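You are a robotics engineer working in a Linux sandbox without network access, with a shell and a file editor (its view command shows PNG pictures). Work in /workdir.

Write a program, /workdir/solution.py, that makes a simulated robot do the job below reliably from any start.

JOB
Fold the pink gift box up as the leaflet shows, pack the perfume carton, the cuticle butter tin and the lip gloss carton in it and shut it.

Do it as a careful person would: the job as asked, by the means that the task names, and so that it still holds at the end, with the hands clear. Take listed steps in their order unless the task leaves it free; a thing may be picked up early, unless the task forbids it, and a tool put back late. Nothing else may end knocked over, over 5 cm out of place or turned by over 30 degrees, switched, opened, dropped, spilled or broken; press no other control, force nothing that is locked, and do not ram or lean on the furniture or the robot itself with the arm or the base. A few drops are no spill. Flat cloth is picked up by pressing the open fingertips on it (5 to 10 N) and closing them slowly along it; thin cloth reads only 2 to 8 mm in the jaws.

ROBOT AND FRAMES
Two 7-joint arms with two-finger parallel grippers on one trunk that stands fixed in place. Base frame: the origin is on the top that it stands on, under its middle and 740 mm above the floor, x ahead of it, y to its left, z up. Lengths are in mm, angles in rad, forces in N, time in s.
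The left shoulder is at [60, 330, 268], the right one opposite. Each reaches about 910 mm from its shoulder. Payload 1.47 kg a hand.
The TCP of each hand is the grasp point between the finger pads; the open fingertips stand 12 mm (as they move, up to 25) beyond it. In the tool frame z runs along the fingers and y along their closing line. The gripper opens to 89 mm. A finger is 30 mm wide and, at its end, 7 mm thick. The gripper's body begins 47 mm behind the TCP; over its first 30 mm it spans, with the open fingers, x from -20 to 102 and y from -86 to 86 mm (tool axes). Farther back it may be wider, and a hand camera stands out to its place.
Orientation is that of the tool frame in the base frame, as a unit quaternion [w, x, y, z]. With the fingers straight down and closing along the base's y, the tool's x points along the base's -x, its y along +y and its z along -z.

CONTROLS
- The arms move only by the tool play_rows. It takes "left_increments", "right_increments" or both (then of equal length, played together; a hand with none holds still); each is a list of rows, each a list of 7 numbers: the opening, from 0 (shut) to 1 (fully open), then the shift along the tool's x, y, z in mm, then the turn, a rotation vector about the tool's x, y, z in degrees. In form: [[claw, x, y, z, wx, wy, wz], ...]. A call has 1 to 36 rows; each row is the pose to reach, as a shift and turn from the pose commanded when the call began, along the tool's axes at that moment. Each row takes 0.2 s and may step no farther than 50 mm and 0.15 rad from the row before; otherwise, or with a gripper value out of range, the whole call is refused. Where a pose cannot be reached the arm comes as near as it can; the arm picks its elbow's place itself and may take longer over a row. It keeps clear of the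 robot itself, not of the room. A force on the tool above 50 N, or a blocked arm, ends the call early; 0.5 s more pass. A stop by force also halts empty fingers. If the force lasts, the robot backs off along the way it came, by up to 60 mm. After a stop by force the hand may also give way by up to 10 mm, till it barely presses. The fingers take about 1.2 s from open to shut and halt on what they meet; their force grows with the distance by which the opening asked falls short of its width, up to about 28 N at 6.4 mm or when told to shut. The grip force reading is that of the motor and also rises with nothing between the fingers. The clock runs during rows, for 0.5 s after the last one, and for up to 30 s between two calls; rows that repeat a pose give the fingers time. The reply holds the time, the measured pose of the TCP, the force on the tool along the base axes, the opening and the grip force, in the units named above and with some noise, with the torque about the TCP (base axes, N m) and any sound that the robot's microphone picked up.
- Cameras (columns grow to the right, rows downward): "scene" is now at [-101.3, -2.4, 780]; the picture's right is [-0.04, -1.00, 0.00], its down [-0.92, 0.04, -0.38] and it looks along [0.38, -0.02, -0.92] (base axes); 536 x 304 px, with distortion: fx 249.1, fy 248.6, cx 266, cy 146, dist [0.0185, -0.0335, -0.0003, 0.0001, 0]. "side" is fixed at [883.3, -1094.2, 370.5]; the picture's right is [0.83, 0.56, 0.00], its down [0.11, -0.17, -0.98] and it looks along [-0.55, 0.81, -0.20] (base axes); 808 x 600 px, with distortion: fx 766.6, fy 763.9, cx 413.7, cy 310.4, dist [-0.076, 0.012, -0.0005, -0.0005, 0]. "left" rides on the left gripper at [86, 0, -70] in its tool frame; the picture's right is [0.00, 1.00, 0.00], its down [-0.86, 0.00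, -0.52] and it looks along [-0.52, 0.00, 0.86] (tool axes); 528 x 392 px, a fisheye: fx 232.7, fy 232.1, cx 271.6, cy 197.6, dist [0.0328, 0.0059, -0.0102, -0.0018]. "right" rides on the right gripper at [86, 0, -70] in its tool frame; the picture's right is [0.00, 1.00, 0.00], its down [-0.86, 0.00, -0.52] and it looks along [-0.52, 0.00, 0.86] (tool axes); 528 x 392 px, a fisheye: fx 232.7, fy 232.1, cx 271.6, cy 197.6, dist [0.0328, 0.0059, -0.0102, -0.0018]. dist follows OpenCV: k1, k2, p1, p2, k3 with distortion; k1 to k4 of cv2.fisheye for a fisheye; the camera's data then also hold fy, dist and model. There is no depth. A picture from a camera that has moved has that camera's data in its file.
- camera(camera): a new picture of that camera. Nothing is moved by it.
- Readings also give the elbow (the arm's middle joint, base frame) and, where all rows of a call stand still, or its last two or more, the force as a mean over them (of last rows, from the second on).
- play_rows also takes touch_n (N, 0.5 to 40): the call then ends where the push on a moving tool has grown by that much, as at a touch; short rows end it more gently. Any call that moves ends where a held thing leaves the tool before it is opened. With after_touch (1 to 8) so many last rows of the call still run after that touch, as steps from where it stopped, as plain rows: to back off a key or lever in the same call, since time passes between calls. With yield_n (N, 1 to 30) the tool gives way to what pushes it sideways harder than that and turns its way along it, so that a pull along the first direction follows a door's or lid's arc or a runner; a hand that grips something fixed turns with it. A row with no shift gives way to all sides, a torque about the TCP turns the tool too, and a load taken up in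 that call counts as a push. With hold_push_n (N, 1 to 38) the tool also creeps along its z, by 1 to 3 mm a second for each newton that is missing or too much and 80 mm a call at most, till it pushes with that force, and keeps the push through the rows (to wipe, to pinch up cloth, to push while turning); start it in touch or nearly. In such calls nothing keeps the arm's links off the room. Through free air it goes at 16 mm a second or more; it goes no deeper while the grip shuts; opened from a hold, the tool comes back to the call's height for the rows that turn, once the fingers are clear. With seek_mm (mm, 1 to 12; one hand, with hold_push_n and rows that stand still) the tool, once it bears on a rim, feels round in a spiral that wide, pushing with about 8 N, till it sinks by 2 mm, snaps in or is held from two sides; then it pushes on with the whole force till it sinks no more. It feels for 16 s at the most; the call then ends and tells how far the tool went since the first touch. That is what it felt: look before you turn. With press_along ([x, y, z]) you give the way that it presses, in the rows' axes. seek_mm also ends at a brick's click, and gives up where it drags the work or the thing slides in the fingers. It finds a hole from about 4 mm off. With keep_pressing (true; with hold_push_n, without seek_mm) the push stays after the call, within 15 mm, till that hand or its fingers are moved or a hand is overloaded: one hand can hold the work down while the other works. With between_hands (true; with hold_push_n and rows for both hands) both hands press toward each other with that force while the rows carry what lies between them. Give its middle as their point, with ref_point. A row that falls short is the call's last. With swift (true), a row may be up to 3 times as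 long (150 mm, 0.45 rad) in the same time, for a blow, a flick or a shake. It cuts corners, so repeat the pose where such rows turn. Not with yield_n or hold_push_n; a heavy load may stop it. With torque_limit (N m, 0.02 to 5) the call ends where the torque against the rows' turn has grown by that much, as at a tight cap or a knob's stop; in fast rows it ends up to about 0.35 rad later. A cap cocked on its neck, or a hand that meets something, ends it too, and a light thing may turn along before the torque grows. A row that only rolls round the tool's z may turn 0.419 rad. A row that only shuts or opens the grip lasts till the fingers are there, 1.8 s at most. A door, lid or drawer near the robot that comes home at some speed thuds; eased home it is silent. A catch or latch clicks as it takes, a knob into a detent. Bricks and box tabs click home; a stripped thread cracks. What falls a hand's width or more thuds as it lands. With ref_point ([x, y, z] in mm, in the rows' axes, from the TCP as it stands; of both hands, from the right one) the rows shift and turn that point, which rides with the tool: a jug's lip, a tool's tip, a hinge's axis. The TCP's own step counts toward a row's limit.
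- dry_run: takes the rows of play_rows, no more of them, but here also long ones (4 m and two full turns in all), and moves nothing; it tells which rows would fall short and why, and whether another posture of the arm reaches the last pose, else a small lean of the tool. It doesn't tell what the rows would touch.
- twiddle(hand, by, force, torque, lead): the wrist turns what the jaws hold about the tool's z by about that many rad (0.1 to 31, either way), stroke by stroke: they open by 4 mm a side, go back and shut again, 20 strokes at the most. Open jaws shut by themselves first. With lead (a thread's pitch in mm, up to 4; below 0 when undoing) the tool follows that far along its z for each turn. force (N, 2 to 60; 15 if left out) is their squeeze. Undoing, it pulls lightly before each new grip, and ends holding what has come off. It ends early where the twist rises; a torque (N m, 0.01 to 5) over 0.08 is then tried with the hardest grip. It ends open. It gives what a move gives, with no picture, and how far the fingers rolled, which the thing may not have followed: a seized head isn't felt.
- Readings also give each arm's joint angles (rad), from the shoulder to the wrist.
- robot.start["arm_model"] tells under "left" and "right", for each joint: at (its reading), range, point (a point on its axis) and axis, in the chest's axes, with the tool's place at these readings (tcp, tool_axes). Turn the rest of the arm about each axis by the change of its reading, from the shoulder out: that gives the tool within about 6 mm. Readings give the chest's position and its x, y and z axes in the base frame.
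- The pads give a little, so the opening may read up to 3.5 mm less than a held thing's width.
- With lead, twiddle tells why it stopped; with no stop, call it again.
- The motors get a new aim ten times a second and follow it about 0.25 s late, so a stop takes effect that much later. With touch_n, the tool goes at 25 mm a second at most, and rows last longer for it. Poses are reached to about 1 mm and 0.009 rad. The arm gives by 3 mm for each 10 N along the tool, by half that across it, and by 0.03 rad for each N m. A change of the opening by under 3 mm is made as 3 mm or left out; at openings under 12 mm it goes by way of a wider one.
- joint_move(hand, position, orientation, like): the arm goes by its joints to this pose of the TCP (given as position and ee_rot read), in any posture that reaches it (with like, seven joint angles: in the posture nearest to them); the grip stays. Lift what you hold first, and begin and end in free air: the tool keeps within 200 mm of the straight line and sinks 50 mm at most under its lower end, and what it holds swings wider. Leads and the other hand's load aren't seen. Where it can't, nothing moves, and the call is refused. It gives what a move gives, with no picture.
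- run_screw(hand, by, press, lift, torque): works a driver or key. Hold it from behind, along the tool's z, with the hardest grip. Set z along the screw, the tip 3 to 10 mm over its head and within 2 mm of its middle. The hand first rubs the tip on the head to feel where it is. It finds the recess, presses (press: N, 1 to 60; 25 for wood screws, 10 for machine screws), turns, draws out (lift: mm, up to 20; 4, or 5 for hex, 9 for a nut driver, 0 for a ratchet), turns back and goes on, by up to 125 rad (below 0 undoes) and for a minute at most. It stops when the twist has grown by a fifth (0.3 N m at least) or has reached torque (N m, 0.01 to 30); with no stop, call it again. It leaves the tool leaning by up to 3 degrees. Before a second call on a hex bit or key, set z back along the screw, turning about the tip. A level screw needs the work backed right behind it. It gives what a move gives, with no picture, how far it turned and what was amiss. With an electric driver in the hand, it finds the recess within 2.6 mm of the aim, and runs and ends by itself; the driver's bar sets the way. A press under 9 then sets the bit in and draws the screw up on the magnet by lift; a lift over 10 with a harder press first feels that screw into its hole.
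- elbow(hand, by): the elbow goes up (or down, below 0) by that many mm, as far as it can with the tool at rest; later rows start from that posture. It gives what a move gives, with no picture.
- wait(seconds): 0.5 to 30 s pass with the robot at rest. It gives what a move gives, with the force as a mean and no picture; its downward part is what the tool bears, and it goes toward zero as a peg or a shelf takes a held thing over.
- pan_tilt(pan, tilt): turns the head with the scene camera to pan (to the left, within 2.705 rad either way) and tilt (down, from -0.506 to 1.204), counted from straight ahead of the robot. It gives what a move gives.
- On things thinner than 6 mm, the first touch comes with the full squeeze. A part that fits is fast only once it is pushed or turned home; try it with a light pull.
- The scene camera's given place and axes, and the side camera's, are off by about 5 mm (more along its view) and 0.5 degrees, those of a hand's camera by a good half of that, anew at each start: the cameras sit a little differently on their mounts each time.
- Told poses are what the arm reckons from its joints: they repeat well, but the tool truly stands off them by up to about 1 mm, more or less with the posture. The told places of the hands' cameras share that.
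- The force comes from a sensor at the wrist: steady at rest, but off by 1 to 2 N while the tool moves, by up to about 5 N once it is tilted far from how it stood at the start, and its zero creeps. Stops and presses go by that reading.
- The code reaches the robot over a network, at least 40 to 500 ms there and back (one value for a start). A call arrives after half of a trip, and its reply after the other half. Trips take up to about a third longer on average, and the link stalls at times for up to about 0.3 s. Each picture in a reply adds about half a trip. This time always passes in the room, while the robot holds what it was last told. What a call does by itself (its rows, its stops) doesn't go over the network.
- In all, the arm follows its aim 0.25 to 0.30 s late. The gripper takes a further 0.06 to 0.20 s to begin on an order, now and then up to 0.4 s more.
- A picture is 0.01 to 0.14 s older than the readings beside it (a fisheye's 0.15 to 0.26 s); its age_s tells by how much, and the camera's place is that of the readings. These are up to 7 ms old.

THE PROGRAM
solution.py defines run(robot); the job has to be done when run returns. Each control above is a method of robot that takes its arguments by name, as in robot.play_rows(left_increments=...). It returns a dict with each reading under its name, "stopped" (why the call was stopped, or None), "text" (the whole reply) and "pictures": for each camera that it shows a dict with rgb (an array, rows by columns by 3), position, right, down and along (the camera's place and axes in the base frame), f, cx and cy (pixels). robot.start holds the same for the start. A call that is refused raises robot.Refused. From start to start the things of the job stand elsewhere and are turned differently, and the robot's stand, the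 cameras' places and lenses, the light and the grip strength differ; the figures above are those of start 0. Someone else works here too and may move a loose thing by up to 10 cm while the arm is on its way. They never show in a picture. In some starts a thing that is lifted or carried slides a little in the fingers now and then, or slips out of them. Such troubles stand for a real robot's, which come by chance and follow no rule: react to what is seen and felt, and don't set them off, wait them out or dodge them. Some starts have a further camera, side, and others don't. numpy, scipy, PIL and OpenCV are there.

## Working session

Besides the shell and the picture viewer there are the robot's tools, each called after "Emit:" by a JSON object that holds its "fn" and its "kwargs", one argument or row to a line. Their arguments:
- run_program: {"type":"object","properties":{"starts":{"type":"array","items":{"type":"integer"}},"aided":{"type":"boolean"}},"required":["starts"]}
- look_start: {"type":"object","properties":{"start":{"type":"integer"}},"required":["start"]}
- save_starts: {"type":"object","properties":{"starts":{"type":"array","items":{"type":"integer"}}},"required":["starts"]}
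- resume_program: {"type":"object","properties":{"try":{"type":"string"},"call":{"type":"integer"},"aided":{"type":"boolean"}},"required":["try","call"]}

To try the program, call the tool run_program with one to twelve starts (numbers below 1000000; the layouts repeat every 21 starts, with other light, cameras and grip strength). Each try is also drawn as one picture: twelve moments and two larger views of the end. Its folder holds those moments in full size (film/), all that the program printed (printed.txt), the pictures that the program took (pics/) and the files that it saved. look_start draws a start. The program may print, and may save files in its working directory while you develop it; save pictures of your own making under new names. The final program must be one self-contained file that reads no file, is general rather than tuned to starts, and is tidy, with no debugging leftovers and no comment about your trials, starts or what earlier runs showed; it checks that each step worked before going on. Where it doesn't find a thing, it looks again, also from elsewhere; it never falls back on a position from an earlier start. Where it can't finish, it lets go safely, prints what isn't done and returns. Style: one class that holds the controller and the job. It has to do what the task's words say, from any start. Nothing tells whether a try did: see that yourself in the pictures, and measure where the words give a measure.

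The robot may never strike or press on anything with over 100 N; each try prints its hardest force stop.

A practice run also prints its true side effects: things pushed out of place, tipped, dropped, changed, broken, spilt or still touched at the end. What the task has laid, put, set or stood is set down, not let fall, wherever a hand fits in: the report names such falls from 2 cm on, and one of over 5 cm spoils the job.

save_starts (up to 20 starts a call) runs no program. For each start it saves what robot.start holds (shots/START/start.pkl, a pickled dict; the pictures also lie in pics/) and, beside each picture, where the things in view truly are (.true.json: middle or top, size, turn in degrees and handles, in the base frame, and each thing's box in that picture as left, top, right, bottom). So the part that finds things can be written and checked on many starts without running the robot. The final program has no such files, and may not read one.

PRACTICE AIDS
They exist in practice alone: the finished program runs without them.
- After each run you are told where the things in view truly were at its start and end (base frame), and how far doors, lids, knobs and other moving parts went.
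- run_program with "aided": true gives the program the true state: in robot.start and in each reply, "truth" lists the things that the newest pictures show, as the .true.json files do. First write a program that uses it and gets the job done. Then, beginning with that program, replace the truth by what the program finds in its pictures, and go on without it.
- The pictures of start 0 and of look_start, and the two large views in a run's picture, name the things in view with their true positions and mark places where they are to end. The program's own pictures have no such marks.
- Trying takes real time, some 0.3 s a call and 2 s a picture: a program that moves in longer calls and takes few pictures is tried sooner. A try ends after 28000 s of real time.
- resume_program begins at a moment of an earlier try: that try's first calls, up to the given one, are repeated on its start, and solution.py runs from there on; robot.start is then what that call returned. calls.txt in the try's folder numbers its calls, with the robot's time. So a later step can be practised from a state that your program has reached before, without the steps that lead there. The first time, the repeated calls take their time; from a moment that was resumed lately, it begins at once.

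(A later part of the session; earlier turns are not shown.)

```bash
cd /workdir; ls; cat dev.py
```

```text
__pycache__
cam.py
dev.py
fitk.py
kin.py
lay.py
mont.py
ops.py
pics
runs
shots
solution.py
start0
v
import numpy as np, time, re
from scipy.spatial.transform import Rotation as Rot, Slerp
np.set_printoptions(precision=1, suppress=True, linewidth=200)
def q2R(q): return Rot.from_quat([q[1],q[2],q[3],q[0]]).as_matrix()
def R2q(R):
    q=Rot.from_matrix(R).as_quat(); return [float(q[3]),float(q[0]),float(q[1]),float(q[2])]
def unit(v): v=np.array(v,float); return v/np.linalg.norm(v)
def frame(z,x):
    z=unit(z); x=np.array(x,float); x=unit(x-z*(x@z)); return np.column_stack([x,np.cross(z,x),z])
def down(deg):  # tool x (camera side) points along heading deg
    a=np.radians(deg); return frame([0,0,-1],[np.cos(a),np.sin(a),0])
def rot(axis,deg): return Rot.from_rotvec(unit(axis)*np.radians(deg)).as_matrix()
H=('left','right')
class Abort(Exception): pass
class Dev:
    strict=True
    def __init__(s,robot):
        s.r=robot; s.last=robot.start; s.truth={}; s.take(robot.start); s.cmd={}; s.op={}
        for h in H: s.sync(h); s.op[h]=min(1,s.last[h+'_opening']/88.7)
    def take(s,rep):
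        if 'left_position' in rep: s.last=rep
        tr=rep.get('truth')
        if tr:
            if isinstance(tr,dict): tr=tr.get('things',[])
            s.seen={t['name'].replace('pink gift box ',''):t for t in tr}; s.truth.update(s.seen)
        return rep
    def pos(s,h): return np.array(s.last[h+'_position'])
    def R(s,h): return q2R(s.last[h+'_ee_rot'])
    def F(s,h): return np.array(s.last[h+'_wrist_force'])
    def sync(s,h): s.cmd[h]=(s.pos(h),s.R(h))
    def box(s):
        b=s.truth['pink gift box']; return np.array([*b['centre'][:2],0.]),rot([0,0,1],b['yaw'])
    def angles(s,cams=('scene',)):
        out={}
        for c in cams:
            s.take(s.r.camera(camera=c)); out.update({k:v['now'] for k,v in s.seen.items() if 'now' in v})
        b=s.truth['pink gift box']
        print('  box',b['centre'],b['yaw'],b['tilt'],{k:v for k,v in out.items() if abs(v)>0.5}); return out
    def go(s,left=None,right=None,step=30,astep=0.12,hold=0,tag='',**kw):
        """each: list of (p,R,open) waypoints (None = keep); same count for both hands"""
        W={h:w for h,w in zip(H,(left,right)) if w is not None}
        W={h:(w if isinstance(w,list) else [w]) for h,w in W.items()}
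        cur={h:(*s.cmd[h],s.op[h]) for h in W}; path={h:[] for h in W}
        for i in range(max(len(w) for w in W.values())):
            nx={};n=1
            for h,w in W.items():
                t=w[min(i,len(w)-1)]; t=tuple(t)+(None,)*(3-len(t))
                nx[h]=tuple(c if v is None else (np.array(v,float) if k<2 else v) for k,(c,v) in enumerate(zip(cur[h],t)))
                n=max(n,int(np.ceil(np.linalg.norm(nx[h][0]-cur[h][0])/step-1e-6)),int(np.ceil(Rot.from_matrix(cur[h][1].T@nx[h][1]).magnitude()/astep-1e-6)))
            for h in W:
                rv=Rot.from_matrix(cur[h][1].T@nx[h][1]).as_rotvec()
                for k in range(1,n+1):
                    path[h].append((cur[h][0]+(nx[h][0]-cur[h][0])*k/n,cur[h][1]@Rot.from_rotvec(rv*k/n).as_matrix(),nx[h][2]))
            cur=nx
        for h in W: path[h]+=[path[h][-1]]*hold
        N=len(next(iter(path.values())))
        for a in range(0,N,36):
            args={}; was=dict(s.cmd)
            for h in W:
                p0,R0=s.cmd[h]
                args[h+'_increments']=[[float(o),*map(float,R0.T@(p-p0)),*map(float,np.degrees(Rot.from_matrix(R0.T@R).as_rotvec()))] for p,R,o in path[h][a:a+36]]
            rep=s.take(s.r.play_rows(**args,**kw))
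            for h in W:
                p,R,o=path[h][a:a+36][-1]; s.cmd[h]=(p,R); s.op[h]=o
            m=re.match(r'stopped in row (\d+)',rep['stopped'] or '')
            if m and 'hold_push_n' not in kw:
                k=int(m.group(1))-1
                for h in W:
                    p1,R1,_=path[h][a+k]; p0,R0=path[h][a+k-1][:2] if k else was[h]
                    dp=p1-p0
                    if np.linalg.norm(dp)>.2:
                        f=(s.pos(h)-p0)@dp/(dp@dp); s.cmd[h]=(p0+f*dp,R0@Rot.from_rotvec(np.clip(f,0,1)*Rot.from_matrix(R0.T@R1).as_rotvec()).as_matrix())
                    else: s.cmd[h]=(p1,R1)
            elif rep['stopped'] or 'hold_push_n' in kw:
                for h in W: s.cmd[h]=(s.pos(h),s.cmd[h][1] if not rep['stopped'] else s.R(h))
            bad=[l for l in rep['text'].split('\n') if 'out of reach' in l or 'leant' in l]
            if s.strict and (bad or (rep['stopped'] and 'as much as was asked' not in rep['stopped'] and 'held thing' not in rep['stopped'])):
                print('ABORT',tag,bad,rep['stopped'],[(s.pos(h),s.cmd[h][0],np.round(rep[h+'_joint angles'],2).tolist()) for h in W]); raise Abort()
            if rep['stopped']: break
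        extra=[l[:150] for l in rep['text'].split('\n') if not l.startswith(('t:','left_','right_','chest','head','left joints allow','right joints allow','stopped','stops so far'))]
        if tag!='-': print(f"[{tag}] t={rep['t']}",*[f"{h[0]} {s.pos(h)} e{s.pos(h)-s.cmd[h][0]} F{s.F(h)} o{rep[h+'_opening']} g{rep[h+'_gripper_force']}" for h in W],(rep['stopped'] or '').replace('the force on the tool changed by as much as was asked','touch')[10:45],extra or '')
        return rep
    def jm(s,h,p,R,like=None):
        kw={} if like is None else {'like':[float(x) for x in like]}
        rep=s.take(s.r.joint_move(hand=h,position=[float(x) for x in p],orientation=R2q(R),**kw)); s.sync(h)
        print('[jm]',h,s.pos(h),np.round(rep[h+'_joint angles'],2).tolist(),rep['stopped']); return rep
TIP=24.5
def lean(R,toward,deg):
    """lean the hand (its rear end) toward a horizontal direction"""
    t=unit([toward[0],toward[1],0]); return rot(np.cross([0,0,1],t),deg)@R
def tip(p,R,o=0,off=(0,0,0)): return (np.array(p,float)-R@(np.array([0,0,TIP])+off),R,o)
def hdg(v): return np.degrees(np.arctan2(v[1],v[0]))
def tipz(o): return np.sqrt(55**2-(o/2-8.9)**2)-29.7
def pad(p,R,o,side):
    """pose that puts the tip edge of the inner pad of finger `side` (+1: tool +y) at p; o in mm"""
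    return (np.array(p,float)-R@np.array([0,side*o/2,tipz(o)]),R,o/88.7)
def padpos(d,h,o,side,cmd=False):
    p,R=d.cmd[h] if cmd else (d.pos(h),d.R(h)); return p+R@np.array([0,side*o/2,tipz(o)])

def guard(f):
    def run(robot):
        try: f(robot)
        except Abort:
            robot.camera(camera='side')
    return run
def dry(d,**W):
    args={}
    for h,w in W.items():
        p0,R0=d.cmd[h]
        args[h+'_increments']=[[float(o),*map(float,R0.T@(np.array(p,float)-p0)),*map(float,np.degrees(Rot.from_matrix(R0.T@R).as_rotvec()))] for p,R,o in w]
    return d.r.dry_run(**args)['text']
Z=np.array([0,0,1.])
class Ops(Dev):
    def fix(s):
        s.c,s.B=s.box(); s.U,s.V=s.B[:,0],s.B[:,1]
    def W(s,u,v,z=0): return s.c+s.B@np.array([u,v,z],float)
    def look(s,cams=('side',),only=None):
        out={}
        for c in cams:
            s.take(s.r.camera(camera=c)); out.update({k:v['now'] for k,v in s.seen.items() if 'now' in v})
        b=s.truth['pink gift box']; s.fix()
        print('   box',b['centre'],b['yaw'],b['tilt'],{''.join(w[0] for w in k.split()):v for k,v in out.items() if abs(v)>2.5}); return out
    def mv(s,h,w,**kw): return s.go(**{h:w},**kw)
    def press(s,h,p,R,n=20,o=0):
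        off=(0,0,tipz(o*88.7)-TIP)
        s.mv(h,[tip(p+Z*60,R,o,off),tip(p+Z*10,R,o,off)],tag='-')
        s.mv(h,tip(p-Z*5,R,o,off),touch_n=4,step=2,tag='-')
        s.mv(h,(s.cmd[h][0]-Z*n*0.33,),hold=1,step=3,tag='press')
    def up(s,h,dz=60): s.mv(h,(s.cmd[h][0]+Z*dz,),tag='-')
    def edge_lift(s,h,piv,e0,r,top,n=10,inw=3,dth=5):
        R=down(hdg(e0)); P=lambda rr,z: tip(piv+e0*rr+Z*z,R,0,(-15,0,0))
        s.mv(h,[P(r+8,60),P(r+8,8)],tag='-')
        s.mv(h,P(r+8,-5),touch_n=3,step=1,tag='-'); z0=s.cmd[h][0][2]-TIP
        s.mv(h,P(r-8,z0-.2),touch_n=4,step=1,tag='edge')
        r0=(s.cmd[h][0]-piv)@e0-15; print('z0',round(z0,1),'r0',round(r0,1))
        piv=piv+e0*(r0-r); rr=r-n*0.2
        th=np.radians(np.arange(0,top+.1,dth))
        w=[P(rr,z0-.2)]+[P((rr-inw*t/th[-1])*np.cos(t),z0+(rr-inw*t/th[-1])*np.sin(t)) for t in th[1:]]
        s.mv(h,w,step=50,hold=1,tag='arc')
    def fold_pose(s,piv,e0,th,r,xdir,o=0):
        t=np.radians(th); e=e0*np.cos(t)+Z*np.sin(t)
        return (piv+Z*1.5+e*r,frame(-e,xdir),o)
def hold_down(d,h,p,R,o=0,n=25):
    off=(0,0,tipz(o*88.7)-TIP)
    d.mv(h,[tip(p+Z*90,R,o,off),tip(p+Z*8,R,o,off)],hold=1,tag='-')
    d.mv(h,tip(p-Z*5,R,o,off),touch_n=3,step=2,tag='-')
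    d.mv(h,(d.cmd[h][0],),hold=10,hold_push_n=n,keep_pressing=True,press_along=[float(x) for x in R.T@-Z],tag='hold')
def flick(d,h,piv,e0,r,top,pen=6,sink=1.5,inw=2,nrow=3,R=None,half=15):
    R=down(hdg(e0)) if R is None else R
    P=lambda rr,z: (piv+e0*(rr+half)+Z*(z+TIP),R,0)
    d.mv(h,[P(r+8,60),P(r+8,6)],hold=1,tag='-')
    d.mv(h,P(r+8,-5),touch_n=2,step=1,tag='-'); z0=d.cmd[h][0][2]-TIP
    d.mv(h,P(r-8,z0),touch_n=3,step=1,tag='edge')
    r0=(d.cmd[h][0]-piv)@e0-half; print('z0',round(z0,1),'r0',round(r0,1))
    piv=piv+e0*(r0-r)
    d.mv(h,P(r-pen,z0-sink),step=3,hold=1,tag='load')
    th=np.radians(np.linspace(0,top,nrow+1)[1:])
    w=[P((r-pen-inw*t/th[-1])*np.cos(t),z0+(r-pen-inw*t/th[-1])*np.sin(t)) for t in th]
    d.mv(h,w,step=50,tag='arc')
BASE={'left':np.array([60,330,0.]),'right':np.array([60,-330,0.])}
def comp(d,h):
    r=unit((d.pos(h)-BASE[h])*[1,1,0]); t=np.cross(Z,r); B=np.column_stack([r,t,Z])
    K=np.array([[1.9,0,-1.0],[0,1.9,0],[-1.0,0,2.8]]); return B@np.linalg.inv(K)@B.T
def servo(d,h,Fd,F0,n=3,tol=1.5,tag='servo'):
    for i in range(n):
        e=Fd-(d.F(h)-F0)
        if np.linalg.norm(e)<tol: break
        d.mv(h,(d.cmd[h][0]-comp(d,h)@e*0.9,),step=4,hold=1,tag=tag)
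def pinch_lift(d,h,piv,e0,r,xdir,a=10,top=25,P=30,sq=5,sq2=4,nrow=4,a0=-2.5,slow=False,gap=7,name='front wall'):
    R0=frame(-Z,xdir); side=1 if R0[:,1]@e0>0 else -1; ax=np.cross(e0,Z)
    Rr=lambda al: rot(ax,al)@R0
    o0=r+a+gap; pin=piv-e0*(a+gap/2-1)+Z*3
    d.mv(h,[pad(pin+Z*70,Rr(a0),o0,-side),pad(pin+Z*6,Rr(a0),o0,-side)],hold=2,tag='-'); F0=d.F(h)
    d.mv(h,pad(pin-Z*5,Rr(a0),o0,-side),touch_n=3,step=1,tag='touch')
    z0=padpos(d,h,o0,-side,True)[2]; pin[2]=z0
    servo(d,h,Z*P,F0); off=d.cmd[h][0]-pad(pin,Rr(a0),o0,-side)[0]
    print('z0',z0.round(1),'off',off,'M',d.last[h+'_moment'])
    o1=r+a-sq; pin=pin+e0*(o0-o1)/2
    d.mv(h,pad(pin+off,Rr(a0),o1,-side),hold=2,tag='close'); print('  grip',d.last[h+'_gripper_force'],'M',d.last[h+'_moment'])
    w=[]
    for k in range(1,nrow+1):
        al=a0+(top-a0)*k/nrow; R=Rr(al)
        w.append(pad(pin+off+Z*7*max(0,np.sin(np.radians(al))),R,o1-sq2*k/nrow,-side))
    if slow:
        for x in w: d.mv(h,x,step=50,astep=.149,tag='roll'); print('     now',d.seen[name]['now'],'grip',d.last[h+'_gripper_force'])
    else: d.mv(h,w,step=50,astep=.149,tag='roll'); print('     now',d.seen[name]['now'],'grip',d.last[h+'_gripper_force'])
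    d.look()
    d.mv(h,[(d.cmd[h][0]-off+Z*2,None,1),(d.cmd[h][0]-off+Z*2,None,1),(d.cmd[h][0]-d.cmd[h][1][:,2]*70,)],tag='-')
    return d.look()[name]
def pinch_lift(d,h,piv,e0,r,xdir,a=12,top=25,P=30,N=12,push=5,nrow=4,slow=False,name='front wall',extra=0):
    R0=frame(-Z,xdir); side=1 if R0[:,1]@e0>0 else -1; ax=np.cross(e0,Z)
    Rr=lambda al: rot(ax,al)@R0
    o=r+a; E=piv+e0*r
    d.mv(h,[pad(E+e0*5+Z*70,Rr(-4.5),o,side),pad(E+e0*5+Z*5,Rr(-4.5),o,side)],hold=2,tag='-'); F0=d.F(h)
    d.mv(h,pad(E+e0*5-Z*5,Rr(-4.5),o,side),touch_n=2,step=1,tag='-')
    z0=padpos(d,h,o,side,True)[2]; E=E+Z*z0
    d.mv(h,[pad(E-e0*2-Z*.4,Rr(-4.5),o,side),pad(E-e0*2-Z*.4,Rr(-2.0),o,side)],step=3,tag='slide')
    pin=padpos(d,h,o,-side,True); oc=o-0.45*P/2.35
    off=-comp(d,h)@(Z*P*.9)
    p,R,_=pad(pin+off,Rr(-2),o,-side)
    d.mv(h,(p,R,oc/88.7),step=4,hold=2,tag='press')
    servo(d,h,Z*P,F0,n=1)
    oc-=N/2.35; Fd=Z*P+e0*push
    d.mv(h,(d.cmd[h][0]-comp(d,h)@(Fd-d.F(h)+F0),None,oc/88.7),hold=2,tag='close'); print('   M',d.last[h+'_moment'])
    off=d.cmd[h][0]-pad(pin,Rr(-2),o,-side)[0]
    w=[]
    for k in range(1,nrow+1):
        al=-2+(top+2)*k/nrow; R=Rr(al)
        p,R,_=pad(pin+off+Z*7*max(0,np.sin(np.radians(al))),R,o,-side); w.append((p,R,(oc-(extra if k>nrow/2 else 0))/88.7))
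    if slow:
        for x in w:
            rep=d.mv(h,x,step=50,astep=.149,tag='roll'); print('     now',d.seen[name]['now'])
            if rep['stopped']: break
    else: d.mv(h,w,step=50,astep=.149,tag='roll'); print('     now',d.seen[name]['now'])
    p=d.pos(h)+Z*1
    d.mv(h,[(p,None,1),(p,None,1),(p-d.cmd[h][1][:,2]*70,)],tag='-')
    return d.look()[name]
def hold2(d,h,p,R,o=0,n=25):
    off=(0,0,tipz(o*88.7)-TIP)
    d.mv(h,[tip(p+Z*90,R,o,off),tip(p+Z*8,R,o,off)],hold=2,tag='-'); F0=d.F(h)
    d.mv(h,tip(p-Z*8,R,o,off),touch_n=3,step=2,tag='-')
    servo(d,h,Z*n,F0,n=2,tol=2.5,tag='hold')
def flick(d,h,piv,e0,r,top,N=12,inw=2,nrow=3,half=15,slow=False,name='front wall',R=None):
    R=down(hdg(e0)) if R is None else R
    P=lambda rr,z: piv+e0*(rr+half)+Z*(z+TIP)
    d.mv(h,[(P(r+6,60),R,0),(P(r+6,5),R,0)],hold=2,tag='-'); F0=d.F(h)
    d.mv(h,(P(r+6,-5),),touch_n=2,step=1,tag='-'); z0=d.cmd[h][0][2]-TIP
    C=comp(d,h); off=-C@(e0*(N+1)+Z*3)
    d.mv(h,[(P(r,z0-.5),),(P(r,z0)+off,)],step=5,hold=1,tag='load')
    servo(d,h,e0*(N+1)+Z*3,F0,n=1,tol=2.5,tag='load2')
    p0=d.cmd[h][0]+C@(Z*3)
    th=np.radians(np.linspace(0,top,nrow+1)[1:])
    w=[(p0+e0*((r-inw*t/th[-1])*np.cos(t)-r)+Z*(r-inw*t/th[-1])*np.sin(t)+C@(e0*N)-C@((e0*np.cos(t)+Z*np.sin(t))*N),) for t in th]
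    if slow:
        for x in w: d.mv(h,x,step=50,tag='arc'); print('     now',d.seen[name]['now'])
    else: d.mv(h,w,step=50,tag='arc'); print('     now',d.seen[name]['now'])
def hold2(d,h,p,R,o=0,n=25):
    off=(0,0,tipz(o*88.7)-TIP)
    d.mv(h,[tip(p+Z*90,R,o,off),tip(p+Z*8,R,o,off)],hold=2,tag='-'); F0=d.F(h)
    d.mv(h,tip(p-Z*8,R,o,off),touch_n=3,step=2,tag='-')
    a=unit(-comp(d,h)@Z)
    d.mv(h,(d.cmd[h][0],),hold=10,hold_push_n=float(n*-a[2]),keep_pressing=True,press_along=[float(x) for x in R.T@a],tag='hold')
```

```bash
cd /workdir; cat ops.py; cat solution.py; cat kin.py; cat cam.py; cat lay.py
```

```text
from dev import *
import pickle
OTHER={'left':'right','right':'left'}
def wrap(a): return (a+180)%360-180
def ori(lu,lv,cam):
    return frame(-np.array([np.tan(np.radians(lu)),np.tan(np.radians(lv)),1]),[cam[0],cam[1],0])
def split(R):
    c=np.cross(-Z,R[:,2]); n=np.linalg.norm(c); rv=c*(np.arctan2(n,-R[2,2])/n if n>1e-9 else 0)
    return rv,hdg((Rot.from_rotvec(-rv).as_matrix()@R)[:,0])
def closed(p,R,cx=0,cy=0): return (np.array(p,float)-R@[cx,cy,TIP],R,0)
def lowest(R): return tuple(0 if abs(R[2,i])<.03 else -np.sign(R[2,i])*w for i,w in ((0,15),(1,7)))
SH={'front wall':'fw','back wall':'bw','lid':'lid'}
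class X(Ops):
    log=[]
    def take(s,rep):
        s.log.append({k:v for k,v in rep.items() if k not in('pictures','truth','text','arm_model')}); return super().take(rep)
    def w(s,pose): return (s.c+s.B@pose[0],s.B@pose[1],pose[2])
    def run(s,h,poses,**kw): return s.mv(h,[s.w(p) for p in poses],**kw)
    def hand(s,side): return 'left' if side*s.U[1]>0 else 'right'
    def now(s,n): return s.seen[n]['now'] if n in s.seen else None
    def travel(s,h,pose,safe=290,back=0):
        p1,R1,o=pose; p0,R0=s.cmd[h]; rad=lambda p: hdg(p-BASE[h])
        a=p0.copy(); a[2]=max(a[2],safe); pb=p1-R1[:,2]*back; b=pb.copy(); b[2]=max(b[2],safe)
        (l0,h0),(l1,h1)=split(R0),split(R1); q=s.last[h+'_joint angles']
        t0=wrap(h0-rad(a)); t1=wrap(h1-rad(b))
        if abs(t0)>120 and t0*(q[4]+q[6])>0: t0-=360*np.sign(t0)
        W=[(a,R0,None)]
        for f in np.linspace(0,1,9)[1:]:
            p=a+(b-a)*f; r=(p-BASE[h])*[1,1,0]; n=np.linalg.norm(r); m=min(200,np.linalg.norm((a-BASE[h])[:2]),np.linalg.norm((b-BASE[h])[:2]))
            if n<m: p=p+r*(m/n-1)
            W.append((p,Rot.from_rotvec(l0+(l1-l0)*f).as_matrix()@down(rad(p)+t0+(t1-t0)*f),o))
        s.mv(h,W+[(pb,R1,o),(p1,R1,o)],step=40,hold=2,tag='-')
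    def park(s,h):
        sg=1 if h=='left' else -1; s.travel(h,(np.array([380,sg*250,300.]),down(0),0))
    def away(s,h,d=60,o=None): s.mv(h,(s.cmd[h][0]-s.cmd[h][1][:,2]*d,None,o),tag='-')
    def hold(s,h,uv,R,n=25,safe=290):
        P=lambda z: s.w(closed([*uv,z],R,*lowest(R)))
        s.travel(h,P(9),safe); s.mv(h,P(-5),touch_n=3,step=2,tag='-')
        a=unit(-comp(s,h)@Z)
        s.mv(h,(s.cmd[h][0],),hold=10,hold_push_n=float(n*-a[2]),keep_pressing=True,press_along=[float(x) for x in s.cmd[h][1].T@a],tag='hold')
    def unhold(s,h): s.mv(h,(s.pos(h)+Z*25,),tag='-')
    def flick(s,h,piv,e,r,R,top=42,N=11,name='front wall',safe=290):
        piv=s.W(*piv); e0=s.B@[*e,0]; R=s.B@R; half=15 if abs(R[:,0]@e0)>.7 else 7
        P=lambda rr,z: piv+e0*(rr+half)+Z*(z+TIP)
        s.travel(h,(P(r+6,5),R,0),safe); F0=s.F(h)
        s.mv(h,(P(r+6,-5),),touch_n=2,step=1,tag='-'); z0=s.cmd[h][0][2]-TIP
        C=comp(s,h); Fd=e0*(N+1)+Z*3
        s.mv(h,[(P(r,z0-.5),),(P(r,z0)-C@Fd*.8,)],step=5,hold=1,tag='-')
        servo(s,h,Fd,F0,n=2,tol=2.5,tag='load')
        p0=s.cmd[h][0]+C@(Z*3+e0*N); w=[]
        for t in np.radians(np.linspace(0,top,7)[1:]):
            e1=e0*np.cos(t)+Z*np.sin(t); w.append((p0+(e1-e0)*r-C@(e1*N),))
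        s.mv(h,w,step=50,hold=6,tag='arc'); m=s.now(name)
        s.mv(h,[(P(r+14,r*.6),),(P(r+14,3),)],tag='-'); print('  flick',m,'->',s.now(name))
    def push_wall(s,h,u,th0,top=150,dwell=8,R=None):
        R=ori(0,0,(0,-1)); w=[]
        def P(rho,z): return closed([u,-54-rho,max(z,2.5)],R,-15,0)
        w=[P(75,2.5)]
        for th in np.r_[np.arange(th0,90,8),90]:
            t=np.radians(th); w.append(P(63*np.cos(t)+1.5-np.interp(th,[30,60],[3,0]),63*np.sin(t)-np.interp(th,[30,90],[63*np.sin(np.radians(th0))-2.5,16])))
        for th in np.linspace(90,top,7)[1:]:
            t=np.radians(th); r=np.interp(th,[90,150],[47,44]); w.append(P(r*np.cos(t)+1.5*np.sin(t),1.5+r*np.sin(t)-1.5*np.cos(t)))
        s.run(h,w,hold=2,tag='push'); m=s.now('front wall'); s.r.wait(seconds=dwell)
        s.run(h,w[:-7:-1]+[P(25,60),P(25,90)],tag='-'); print('  push',m,'->',s.now('front wall'))
def main(f):
    def run(robot):
        d=X(robot)
        try: f(d)
        except Abort: robot.camera(camera='side')
        pickle.dump(d.log,open('log.pkl','wb'))
    return run
import sys; sys.path.insert(0,'/workdir')
from ops import *
@main
def run(d):
    d.look(); d.park('right'); d.park('left')
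    d.hold('left',(60,22),ori(22,8,(1,0)),safe=150); d.look()
    d.flick('right',(50,-54),(0,-1),63,ori(0,0,(0,-1)),safe=150); d.look()
    d.push_wall('right',-30,d.now('front wall')); d.look(); print(d.pos('left'),d.F('left'))
import numpy as np, pickle
from scipy.spatial.transform import Rotation as Rot
def rod(a,t):
    K=np.array([[0,-a[2],a[1]],[a[2],0,-a[0]],[-a[1],a[0],0]]); return np.eye(3)+np.sin(t)*K+(1-np.cos(t))*K@K
class Arm:
    def __init__(s,start,h):
        m=start['arm_model'][h]; C=np.array(start['chest axes']).T; c=np.array(start['chest position'])
        s.at=np.array(m['at']); s.rng=np.array(m['range']); s.pt=np.array(m['point'])@C.T+c; s.ax=np.array(m['axis'])@C.T
        s.ax/=np.linalg.norm(s.ax,axis=1)[:,None]
        s.tcp=C@m['tcp']+c; s.R0=C@np.array(m['tool_axes']).T
    def fk(s,q):
        R=np.eye(3); t=np.zeros(3); P=[];A=[]
        for i in range(7):
            P.append(R@s.pt[i]+t); A.append(R@s.ax[i])
            Ri=rod(s.ax[i],q[i]-s.at[i]); t=R@(s.pt[i]-Ri@s.pt[i])+t; R=R@Ri
        return R@s.tcp+t,R@s.R0,np.array(P),np.array(A)
    def ik(s,p,R,q,rest=None,it=60):
        q=np.array(q,float)
        for k in range(it):
            pc,Rc,P,A=s.fk(q)
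            e=np.r_[(p-pc)/300,Rot.from_matrix(R@Rc.T).as_rotvec()]
            J=np.vstack([np.cross(A,pc-P).T/300,A.T]); Ji=J.T@np.linalg.inv(J@J.T+1e-4*np.eye(6))
            dq=Ji@e
            if rest is not None and k<it-8: dq+=(np.eye(7)-Ji@J)@rest(q)*0.4
            m=np.abs(dq).max()
            q=np.clip(q+dq*min(1,0.3/max(m,1e-9)),s.rng[:,0],s.rng[:,1])
            if m<1e-4: break
        return q,np.linalg.norm(e[:3])*300+np.linalg.norm(e[3:])*100
if __name__=='__main__':
    np.set_printoptions(precision=2,suppress=True)
    st=pickle.load(open('shots/0/start.pkl','rb'))
    for h in ('left','right'):
        a=Arm(st,h); p,R,P,A=a.fk(np.zeros(7)); print(p,R,P,A,sep='\n')
    for k in range(20):
        st=pickle.load(open(f'shots/{k}/start.pkl','rb')); print(k,st['left_position'],st['left_joint angles'],st['right_position'],st['right_joint angles'],st['head pan, tilt'])
import numpy as np, json, cv2
def load(png):
    c=json.load(open(png[:-4]+'.json')); c={k:(np.array(v) if isinstance(v,list) else v) for k,v in c.items()}
    c['rgb']=cv2.imread(png)[:,:,::-1].copy(); return c
def project(c,P):
    P=np.asarray(P,float); D=P-c['position']; X=D@c['right'];Y=D@c['down'];Z=D@c['along']; k=c['dist']
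    if c['model']=='fisheye':
        r=np.hypot(X,Y)+1e-9; t=np.arctan2(r,Z); t2=t*t; s=t*(1+t2*(k[0]+t2*(k[1]+t2*(k[2]+t2*k[3]))))/r; x=X*s;y=Y*s
    else:
        x=X/Z;y=Y/Z;r2=x*x+y*y; g=1+r2*(k[0]+r2*(k[1]+r2*k[4])); x,y=x*g+2*k[2]*x*y+k[3]*(r2+2*x*x),y*g+k[2]*(r2+2*y*y)+2*k[3]*x*y
    return np.stack([c['cx']+c['f']*x,c['cy']+c['fy']*y],-1)
def rect(c,o,a,b,ar,br,s=1.0):
    A,B=np.meshgrid(np.arange(ar[0],ar[1],1/s),np.arange(br[0],br[1],1/s))
    uv=project(c,np.array(o)+A[...,None]*np.array(a)+B[...,None]*np.array(b)).astype(np.float32)
    return cv2.remap(c['rgb'],uv[...,0],uv[...,1],cv2.INTER_CUBIC)
import json,glob,pickle
def truth(k):
    T={}
    for f in glob.glob(f'shots/{k}/pics/*.true.json'):
        for t in json.load(open(f))['things']: T[t['name']]=t
    return T
if __name__=='__main__':
  for k in range(20):
    T=truth(k); st=pickle.load(open(f'shots/{k}/start.pkl','rb'))
    g=lambda n:(tuple(int(x) for x in T[n]['centre'][:2]),int(T[n]['yaw'])) if n in T else None
    print(k,'box',g('pink gift box'),'tray',g('present tray'),'leaf',[g(n) for n in T if 'leaf' in n],'L',[int(x) for x in st['left_position']],'R',[int(x) for x in st['right_position']])
  print([n for n in T if 'pink' not in n])
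```

View /workdir/start0/pics/000_scene.png

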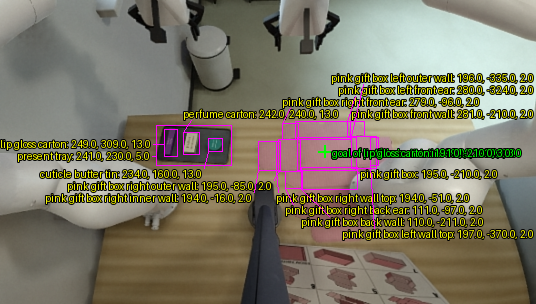

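View /workdir/start0/pics/000_side.png

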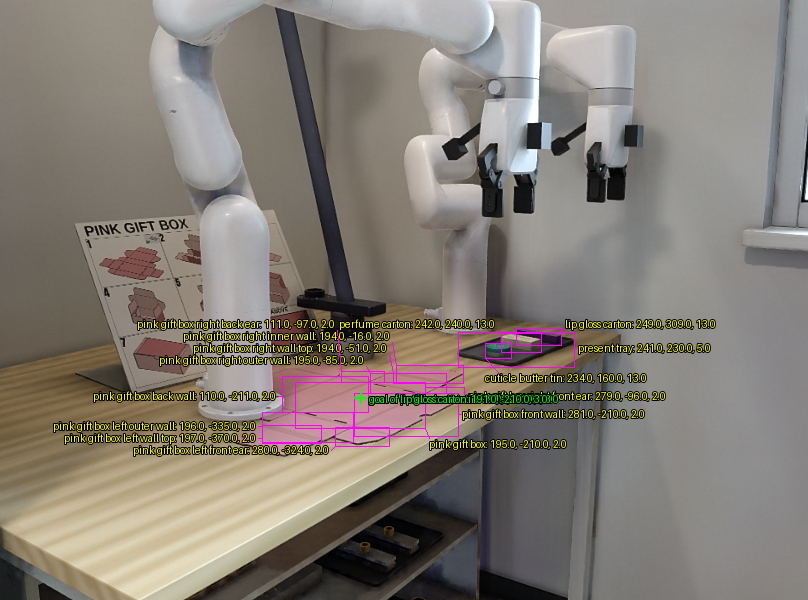

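```bash
cd /workdir; ls pics v runs; python lay.py; ls runs/026_start9; cat runs/026_start9/printed.txt; cat shots/9/pics/000_side.true.json | head -c 6000
```

```text
pics:

runs:
002_start2
003_start0
004_start0
005_start0
006_start0
007_start0
008_start0
009_start0
010_start0
011_start0
012_start0
013_start0
014_start0
015_start1
016_start1
017_start1
018_start1
019_start1
020_start1
021_start9
022_start9
023_start9
024_start9
025_start9
026_start9

v:
a.png
b.png
c.png
d.png
0 box ((195, -210), 90) tray ((241, 230), -6) leaf [] L [413, 207, 310] R [379, -98, 302]
1 box ((188, -153), 104) tray ((233, 241), -160) leaf [] L [381, 262, 327] R [388, -52, 328]
2 box ((100, -158), -94) tray ((177, -548), -83) leaf [((492, -152), -94)] L [462, -16, 280] R [65, -623, 288]
3 box ((98, -140), -87) tray ((214, -550), 116) leaf [((482, -169), -89)] L [457, -70, 245] R [67, -623, 253]
4 box ((102, -144), -83) tray ((212, -549), 113) leaf [((493, -145), -82)] L [385, -67, 335] R [66, -623, 245]
5 box ((210, -188), 116) tray ((164, 190), -98) leaf [] L [360, 154, 333] R [407, -219, 308]
6 box ((144, -140), 71) tray ((434, 50), 142) leaf [] L [454, 86, 245] R [411, -211, 297]
7 box ((42, -169), -84) tray ((56, -556), -174) leaf [((442, -303), -93)] L [388, -51, 336] R [68, -730, 342]
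8 box ((162, 44), 72) tray ((128, 495), -71) leaf [] L [65, 623, 342] R [389, 37, 295]
9 box ((184, -114), 56) tray ((496, 154), -65) leaf [] L [506, 222, 325] R [442, -135, 279]
10 box ((117, -132), 82) tray ((381, 81), 108) leaf [] L [434, 159, 239] R [510, -298, 240]
11 box ((103, -153), -92) tray ((165, -502), 95) leaf [((486, -153), -90)] L [456, -75, 273] R [66, -623, 288]
12 box ((119, -155), -71) tray ((108, -560), 28) leaf [((460, -269), -108)] L [458, -63, 258] R [66, -623, 266]
13 box ((152, -106), 107) tray ((224, 266), 180) leaf [] L [346, 406, 339] R [462, 3, 311]
14 box ((113, -123), -86) tray ((225, -518), -132) leaf [((491, -156), -86)] L [387, -56, 279] R [65, -623, 235]
15 box ((209, -132), 101) tray ((121, 189), 90) leaf [] L [407, 220, 274] R [377, -103, 318]
16 box ((87, -159), -102) tray ((209, -542), -14) leaf [((473, -269), -97)] L [461, -29, 236] R [66, -623, 290]
17 box ((142, 83), 111) tray ((85, 503), 83) leaf [] L [66, 623, 248] R [385, 70, 306]
18 box ((55, -163), -84) tray ((82, -527), -71) leaf [((434, -154), -81)] L [501, -50, 256] R [68, -730, 322]
19 box ((112, -170), -91) tray ((105, -560), -149) leaf [((487, -161), -92)] L [388, -49, 292] R [66, -623, 335]
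['perfume carton', 'cuticle butter tin', 'lip gloss carton', 'gift box leaflet', 'present tray']
calls.txt
film
film.png
log.pkl
pics
printed.txt
solution.py
   box [184.0, -114.0, 2.0] 56.0 0 {}
ABORT - ["left hand out of reach, approached as far as the arm can: row 15 (row 15: the arm would meet the robot's body; short by 3.0 mm and 0.07 rad)", 'the left upper arm leant on something, up to 9 N'] None [(array([454.1, 233.7, 314.8]), array([380., 250., 300.]), [2.71, -1.8, -0.46, 1.88, -1.45, 2.69, -3.06])]
{"time_s": 0.0, "things": [{"name": "pink gift box", "centre": [184.0, -114.0, 2.0], "size": [186.0, 108.0, 3.0], "yaw": 56.0, "tilt": 0, "foot_top_z": [0.0, 3.0], "box": [245, 305, 370, 408]}, {"name": "perfume carton", "centre": [505.0, 158.0, 13.0], "size": [70.0, 36.0, 18.0], "yaw": -65.0, "tilt": 0, "foot_top_z": [4.0, 22.0], "box": [556, 309, 586, 356]}, {"name": "pink gift box inside", "top": [181.0, -111.0, 3.0], "size": [142.0, 81.0], "yaw": 56.0}, {"name": "cuticle butter tin", "centre": [432.0, 125.0, 13.0], "size": [47.0, 47.0, 17.0], "yaw": -65.0, "tilt": 0, "foot_top_z": [4.0, 21.0], "box": [507, 308, 537, 338]}, {"name": "lip gloss carton", "centre": [569.0, 187.0, 13.0], "size": [95.0, 20.0, 17.0], "yaw": -65.0, "tilt": 0, "foot_top_z": [4.0, 21.0], "box": [603, 310, 624, 371]}, {"name": "pink gift box right front ear", "centre": [318.0, -66.0, 2.0], "handles": [[324.0, -49.0, 2.0]], "moves": "turns", "axis": [0.83, -0.56, 0.0], "pivot": [306.0, -87.0, 2.0], "now": -0.0, "shut_open": [90.0, 0.0]}, {"name": "present tray", "centre": [496.0, 154.0, 5.0], "size": [130.0, 240.0, 10.0], "yaw": -65.0, "tilt": 0, "foot_top_z": [0.0, 10.0], "box": [486, 283, 640, 384]}, {"name": "pink gift box front wall", "centre": [255.0, -161.0, 2.0], "moves": "turns", "axis":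 [-0.56, -0.83, 0.0], "pivot": [229.0, -144.0, 2.0], "now": 0.0, "shut_open": [90.0, 0.0], "box": [267, 390, 312, 445]}, {"name": "pink gift box right outer wall", "centre": [254.0, -10.0, 2.0], "moves": "turns", "axis": [0.83, -0.56, 0.0], "pivot": [236.0, -36.0, 2.0], "now": -0.0, "shut_open": [90.0, 0.0], "box": [354, 291, 414, 359]}, {"name": "pink gift box right wall top", "centre": [273.0, 19.0, 2.0], "moves": "turns", "axis": [0.83, -0.56, 0.0], "pivot": [271.0, 16.0, 2.0], "now": 0.0, "shut_open": [90.0, 0.0], "box": [391, 293, 416, 351]}, {"name": "pink gift box right inner wall", "centre": [292.0, 48.0, 2.0], "handles": [[305.0, 67.0, 2.0]], "moves": "turns", "axis": [0.83, -0.56, 0.0], "pivot": [275.0, 22.0, 2.0], "now": 0.0, "shut_open": [90.0, 0.0], "box": [395, 282, 451, 349]}, {"name": "pink gift box left front ear", "centre": [191.0, -255.0, 2.0], "handles": [[178.0, -268.0, 2.0]], "moves": "turns", "axis": [-0.83, 0.56, 0.0], "pivot": [206.0, -236.0, 2.0], "now": -0.0, "shut_open": [90.0, 0.0], "box": [238, 408, 279, 447]}, {"name": "pink gift box right back ear", "centre": [178.0, 28.0, 2.0], "handles": [[191.0, 41.0, 2.0]], "moves": "turns", "axis": [0.83, -0.56, 0.0], "pivot": [163.0, 9.0, 2.0], "now": 0.0, "shut_open": [90.0, 0.0], "box": [340, 269, 379, 304]}, {"name": "pink gift box back wall", "centre": [113.0, -66.0, 2.0], "moves": "turns", "axis": [0.56, 0.83, 0.0], "pivot": [140.0, -84.0, 2.0], "now": -0.0, "shut_open": [90.0, 0.0], "box": [235, 272, 352, 344]}, {"name": "pink gift box left outer wall", "centre": [115.0, -218.0, 2.0], "moves": "turns", "axis": [-0.83, 0.56, 0.0], "pivot": [133.0, -191.0, 2.0], "now": -0.0, "shut_open": [90.0, 0.0], "box": [207, 345, 265, 422]}]}
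```

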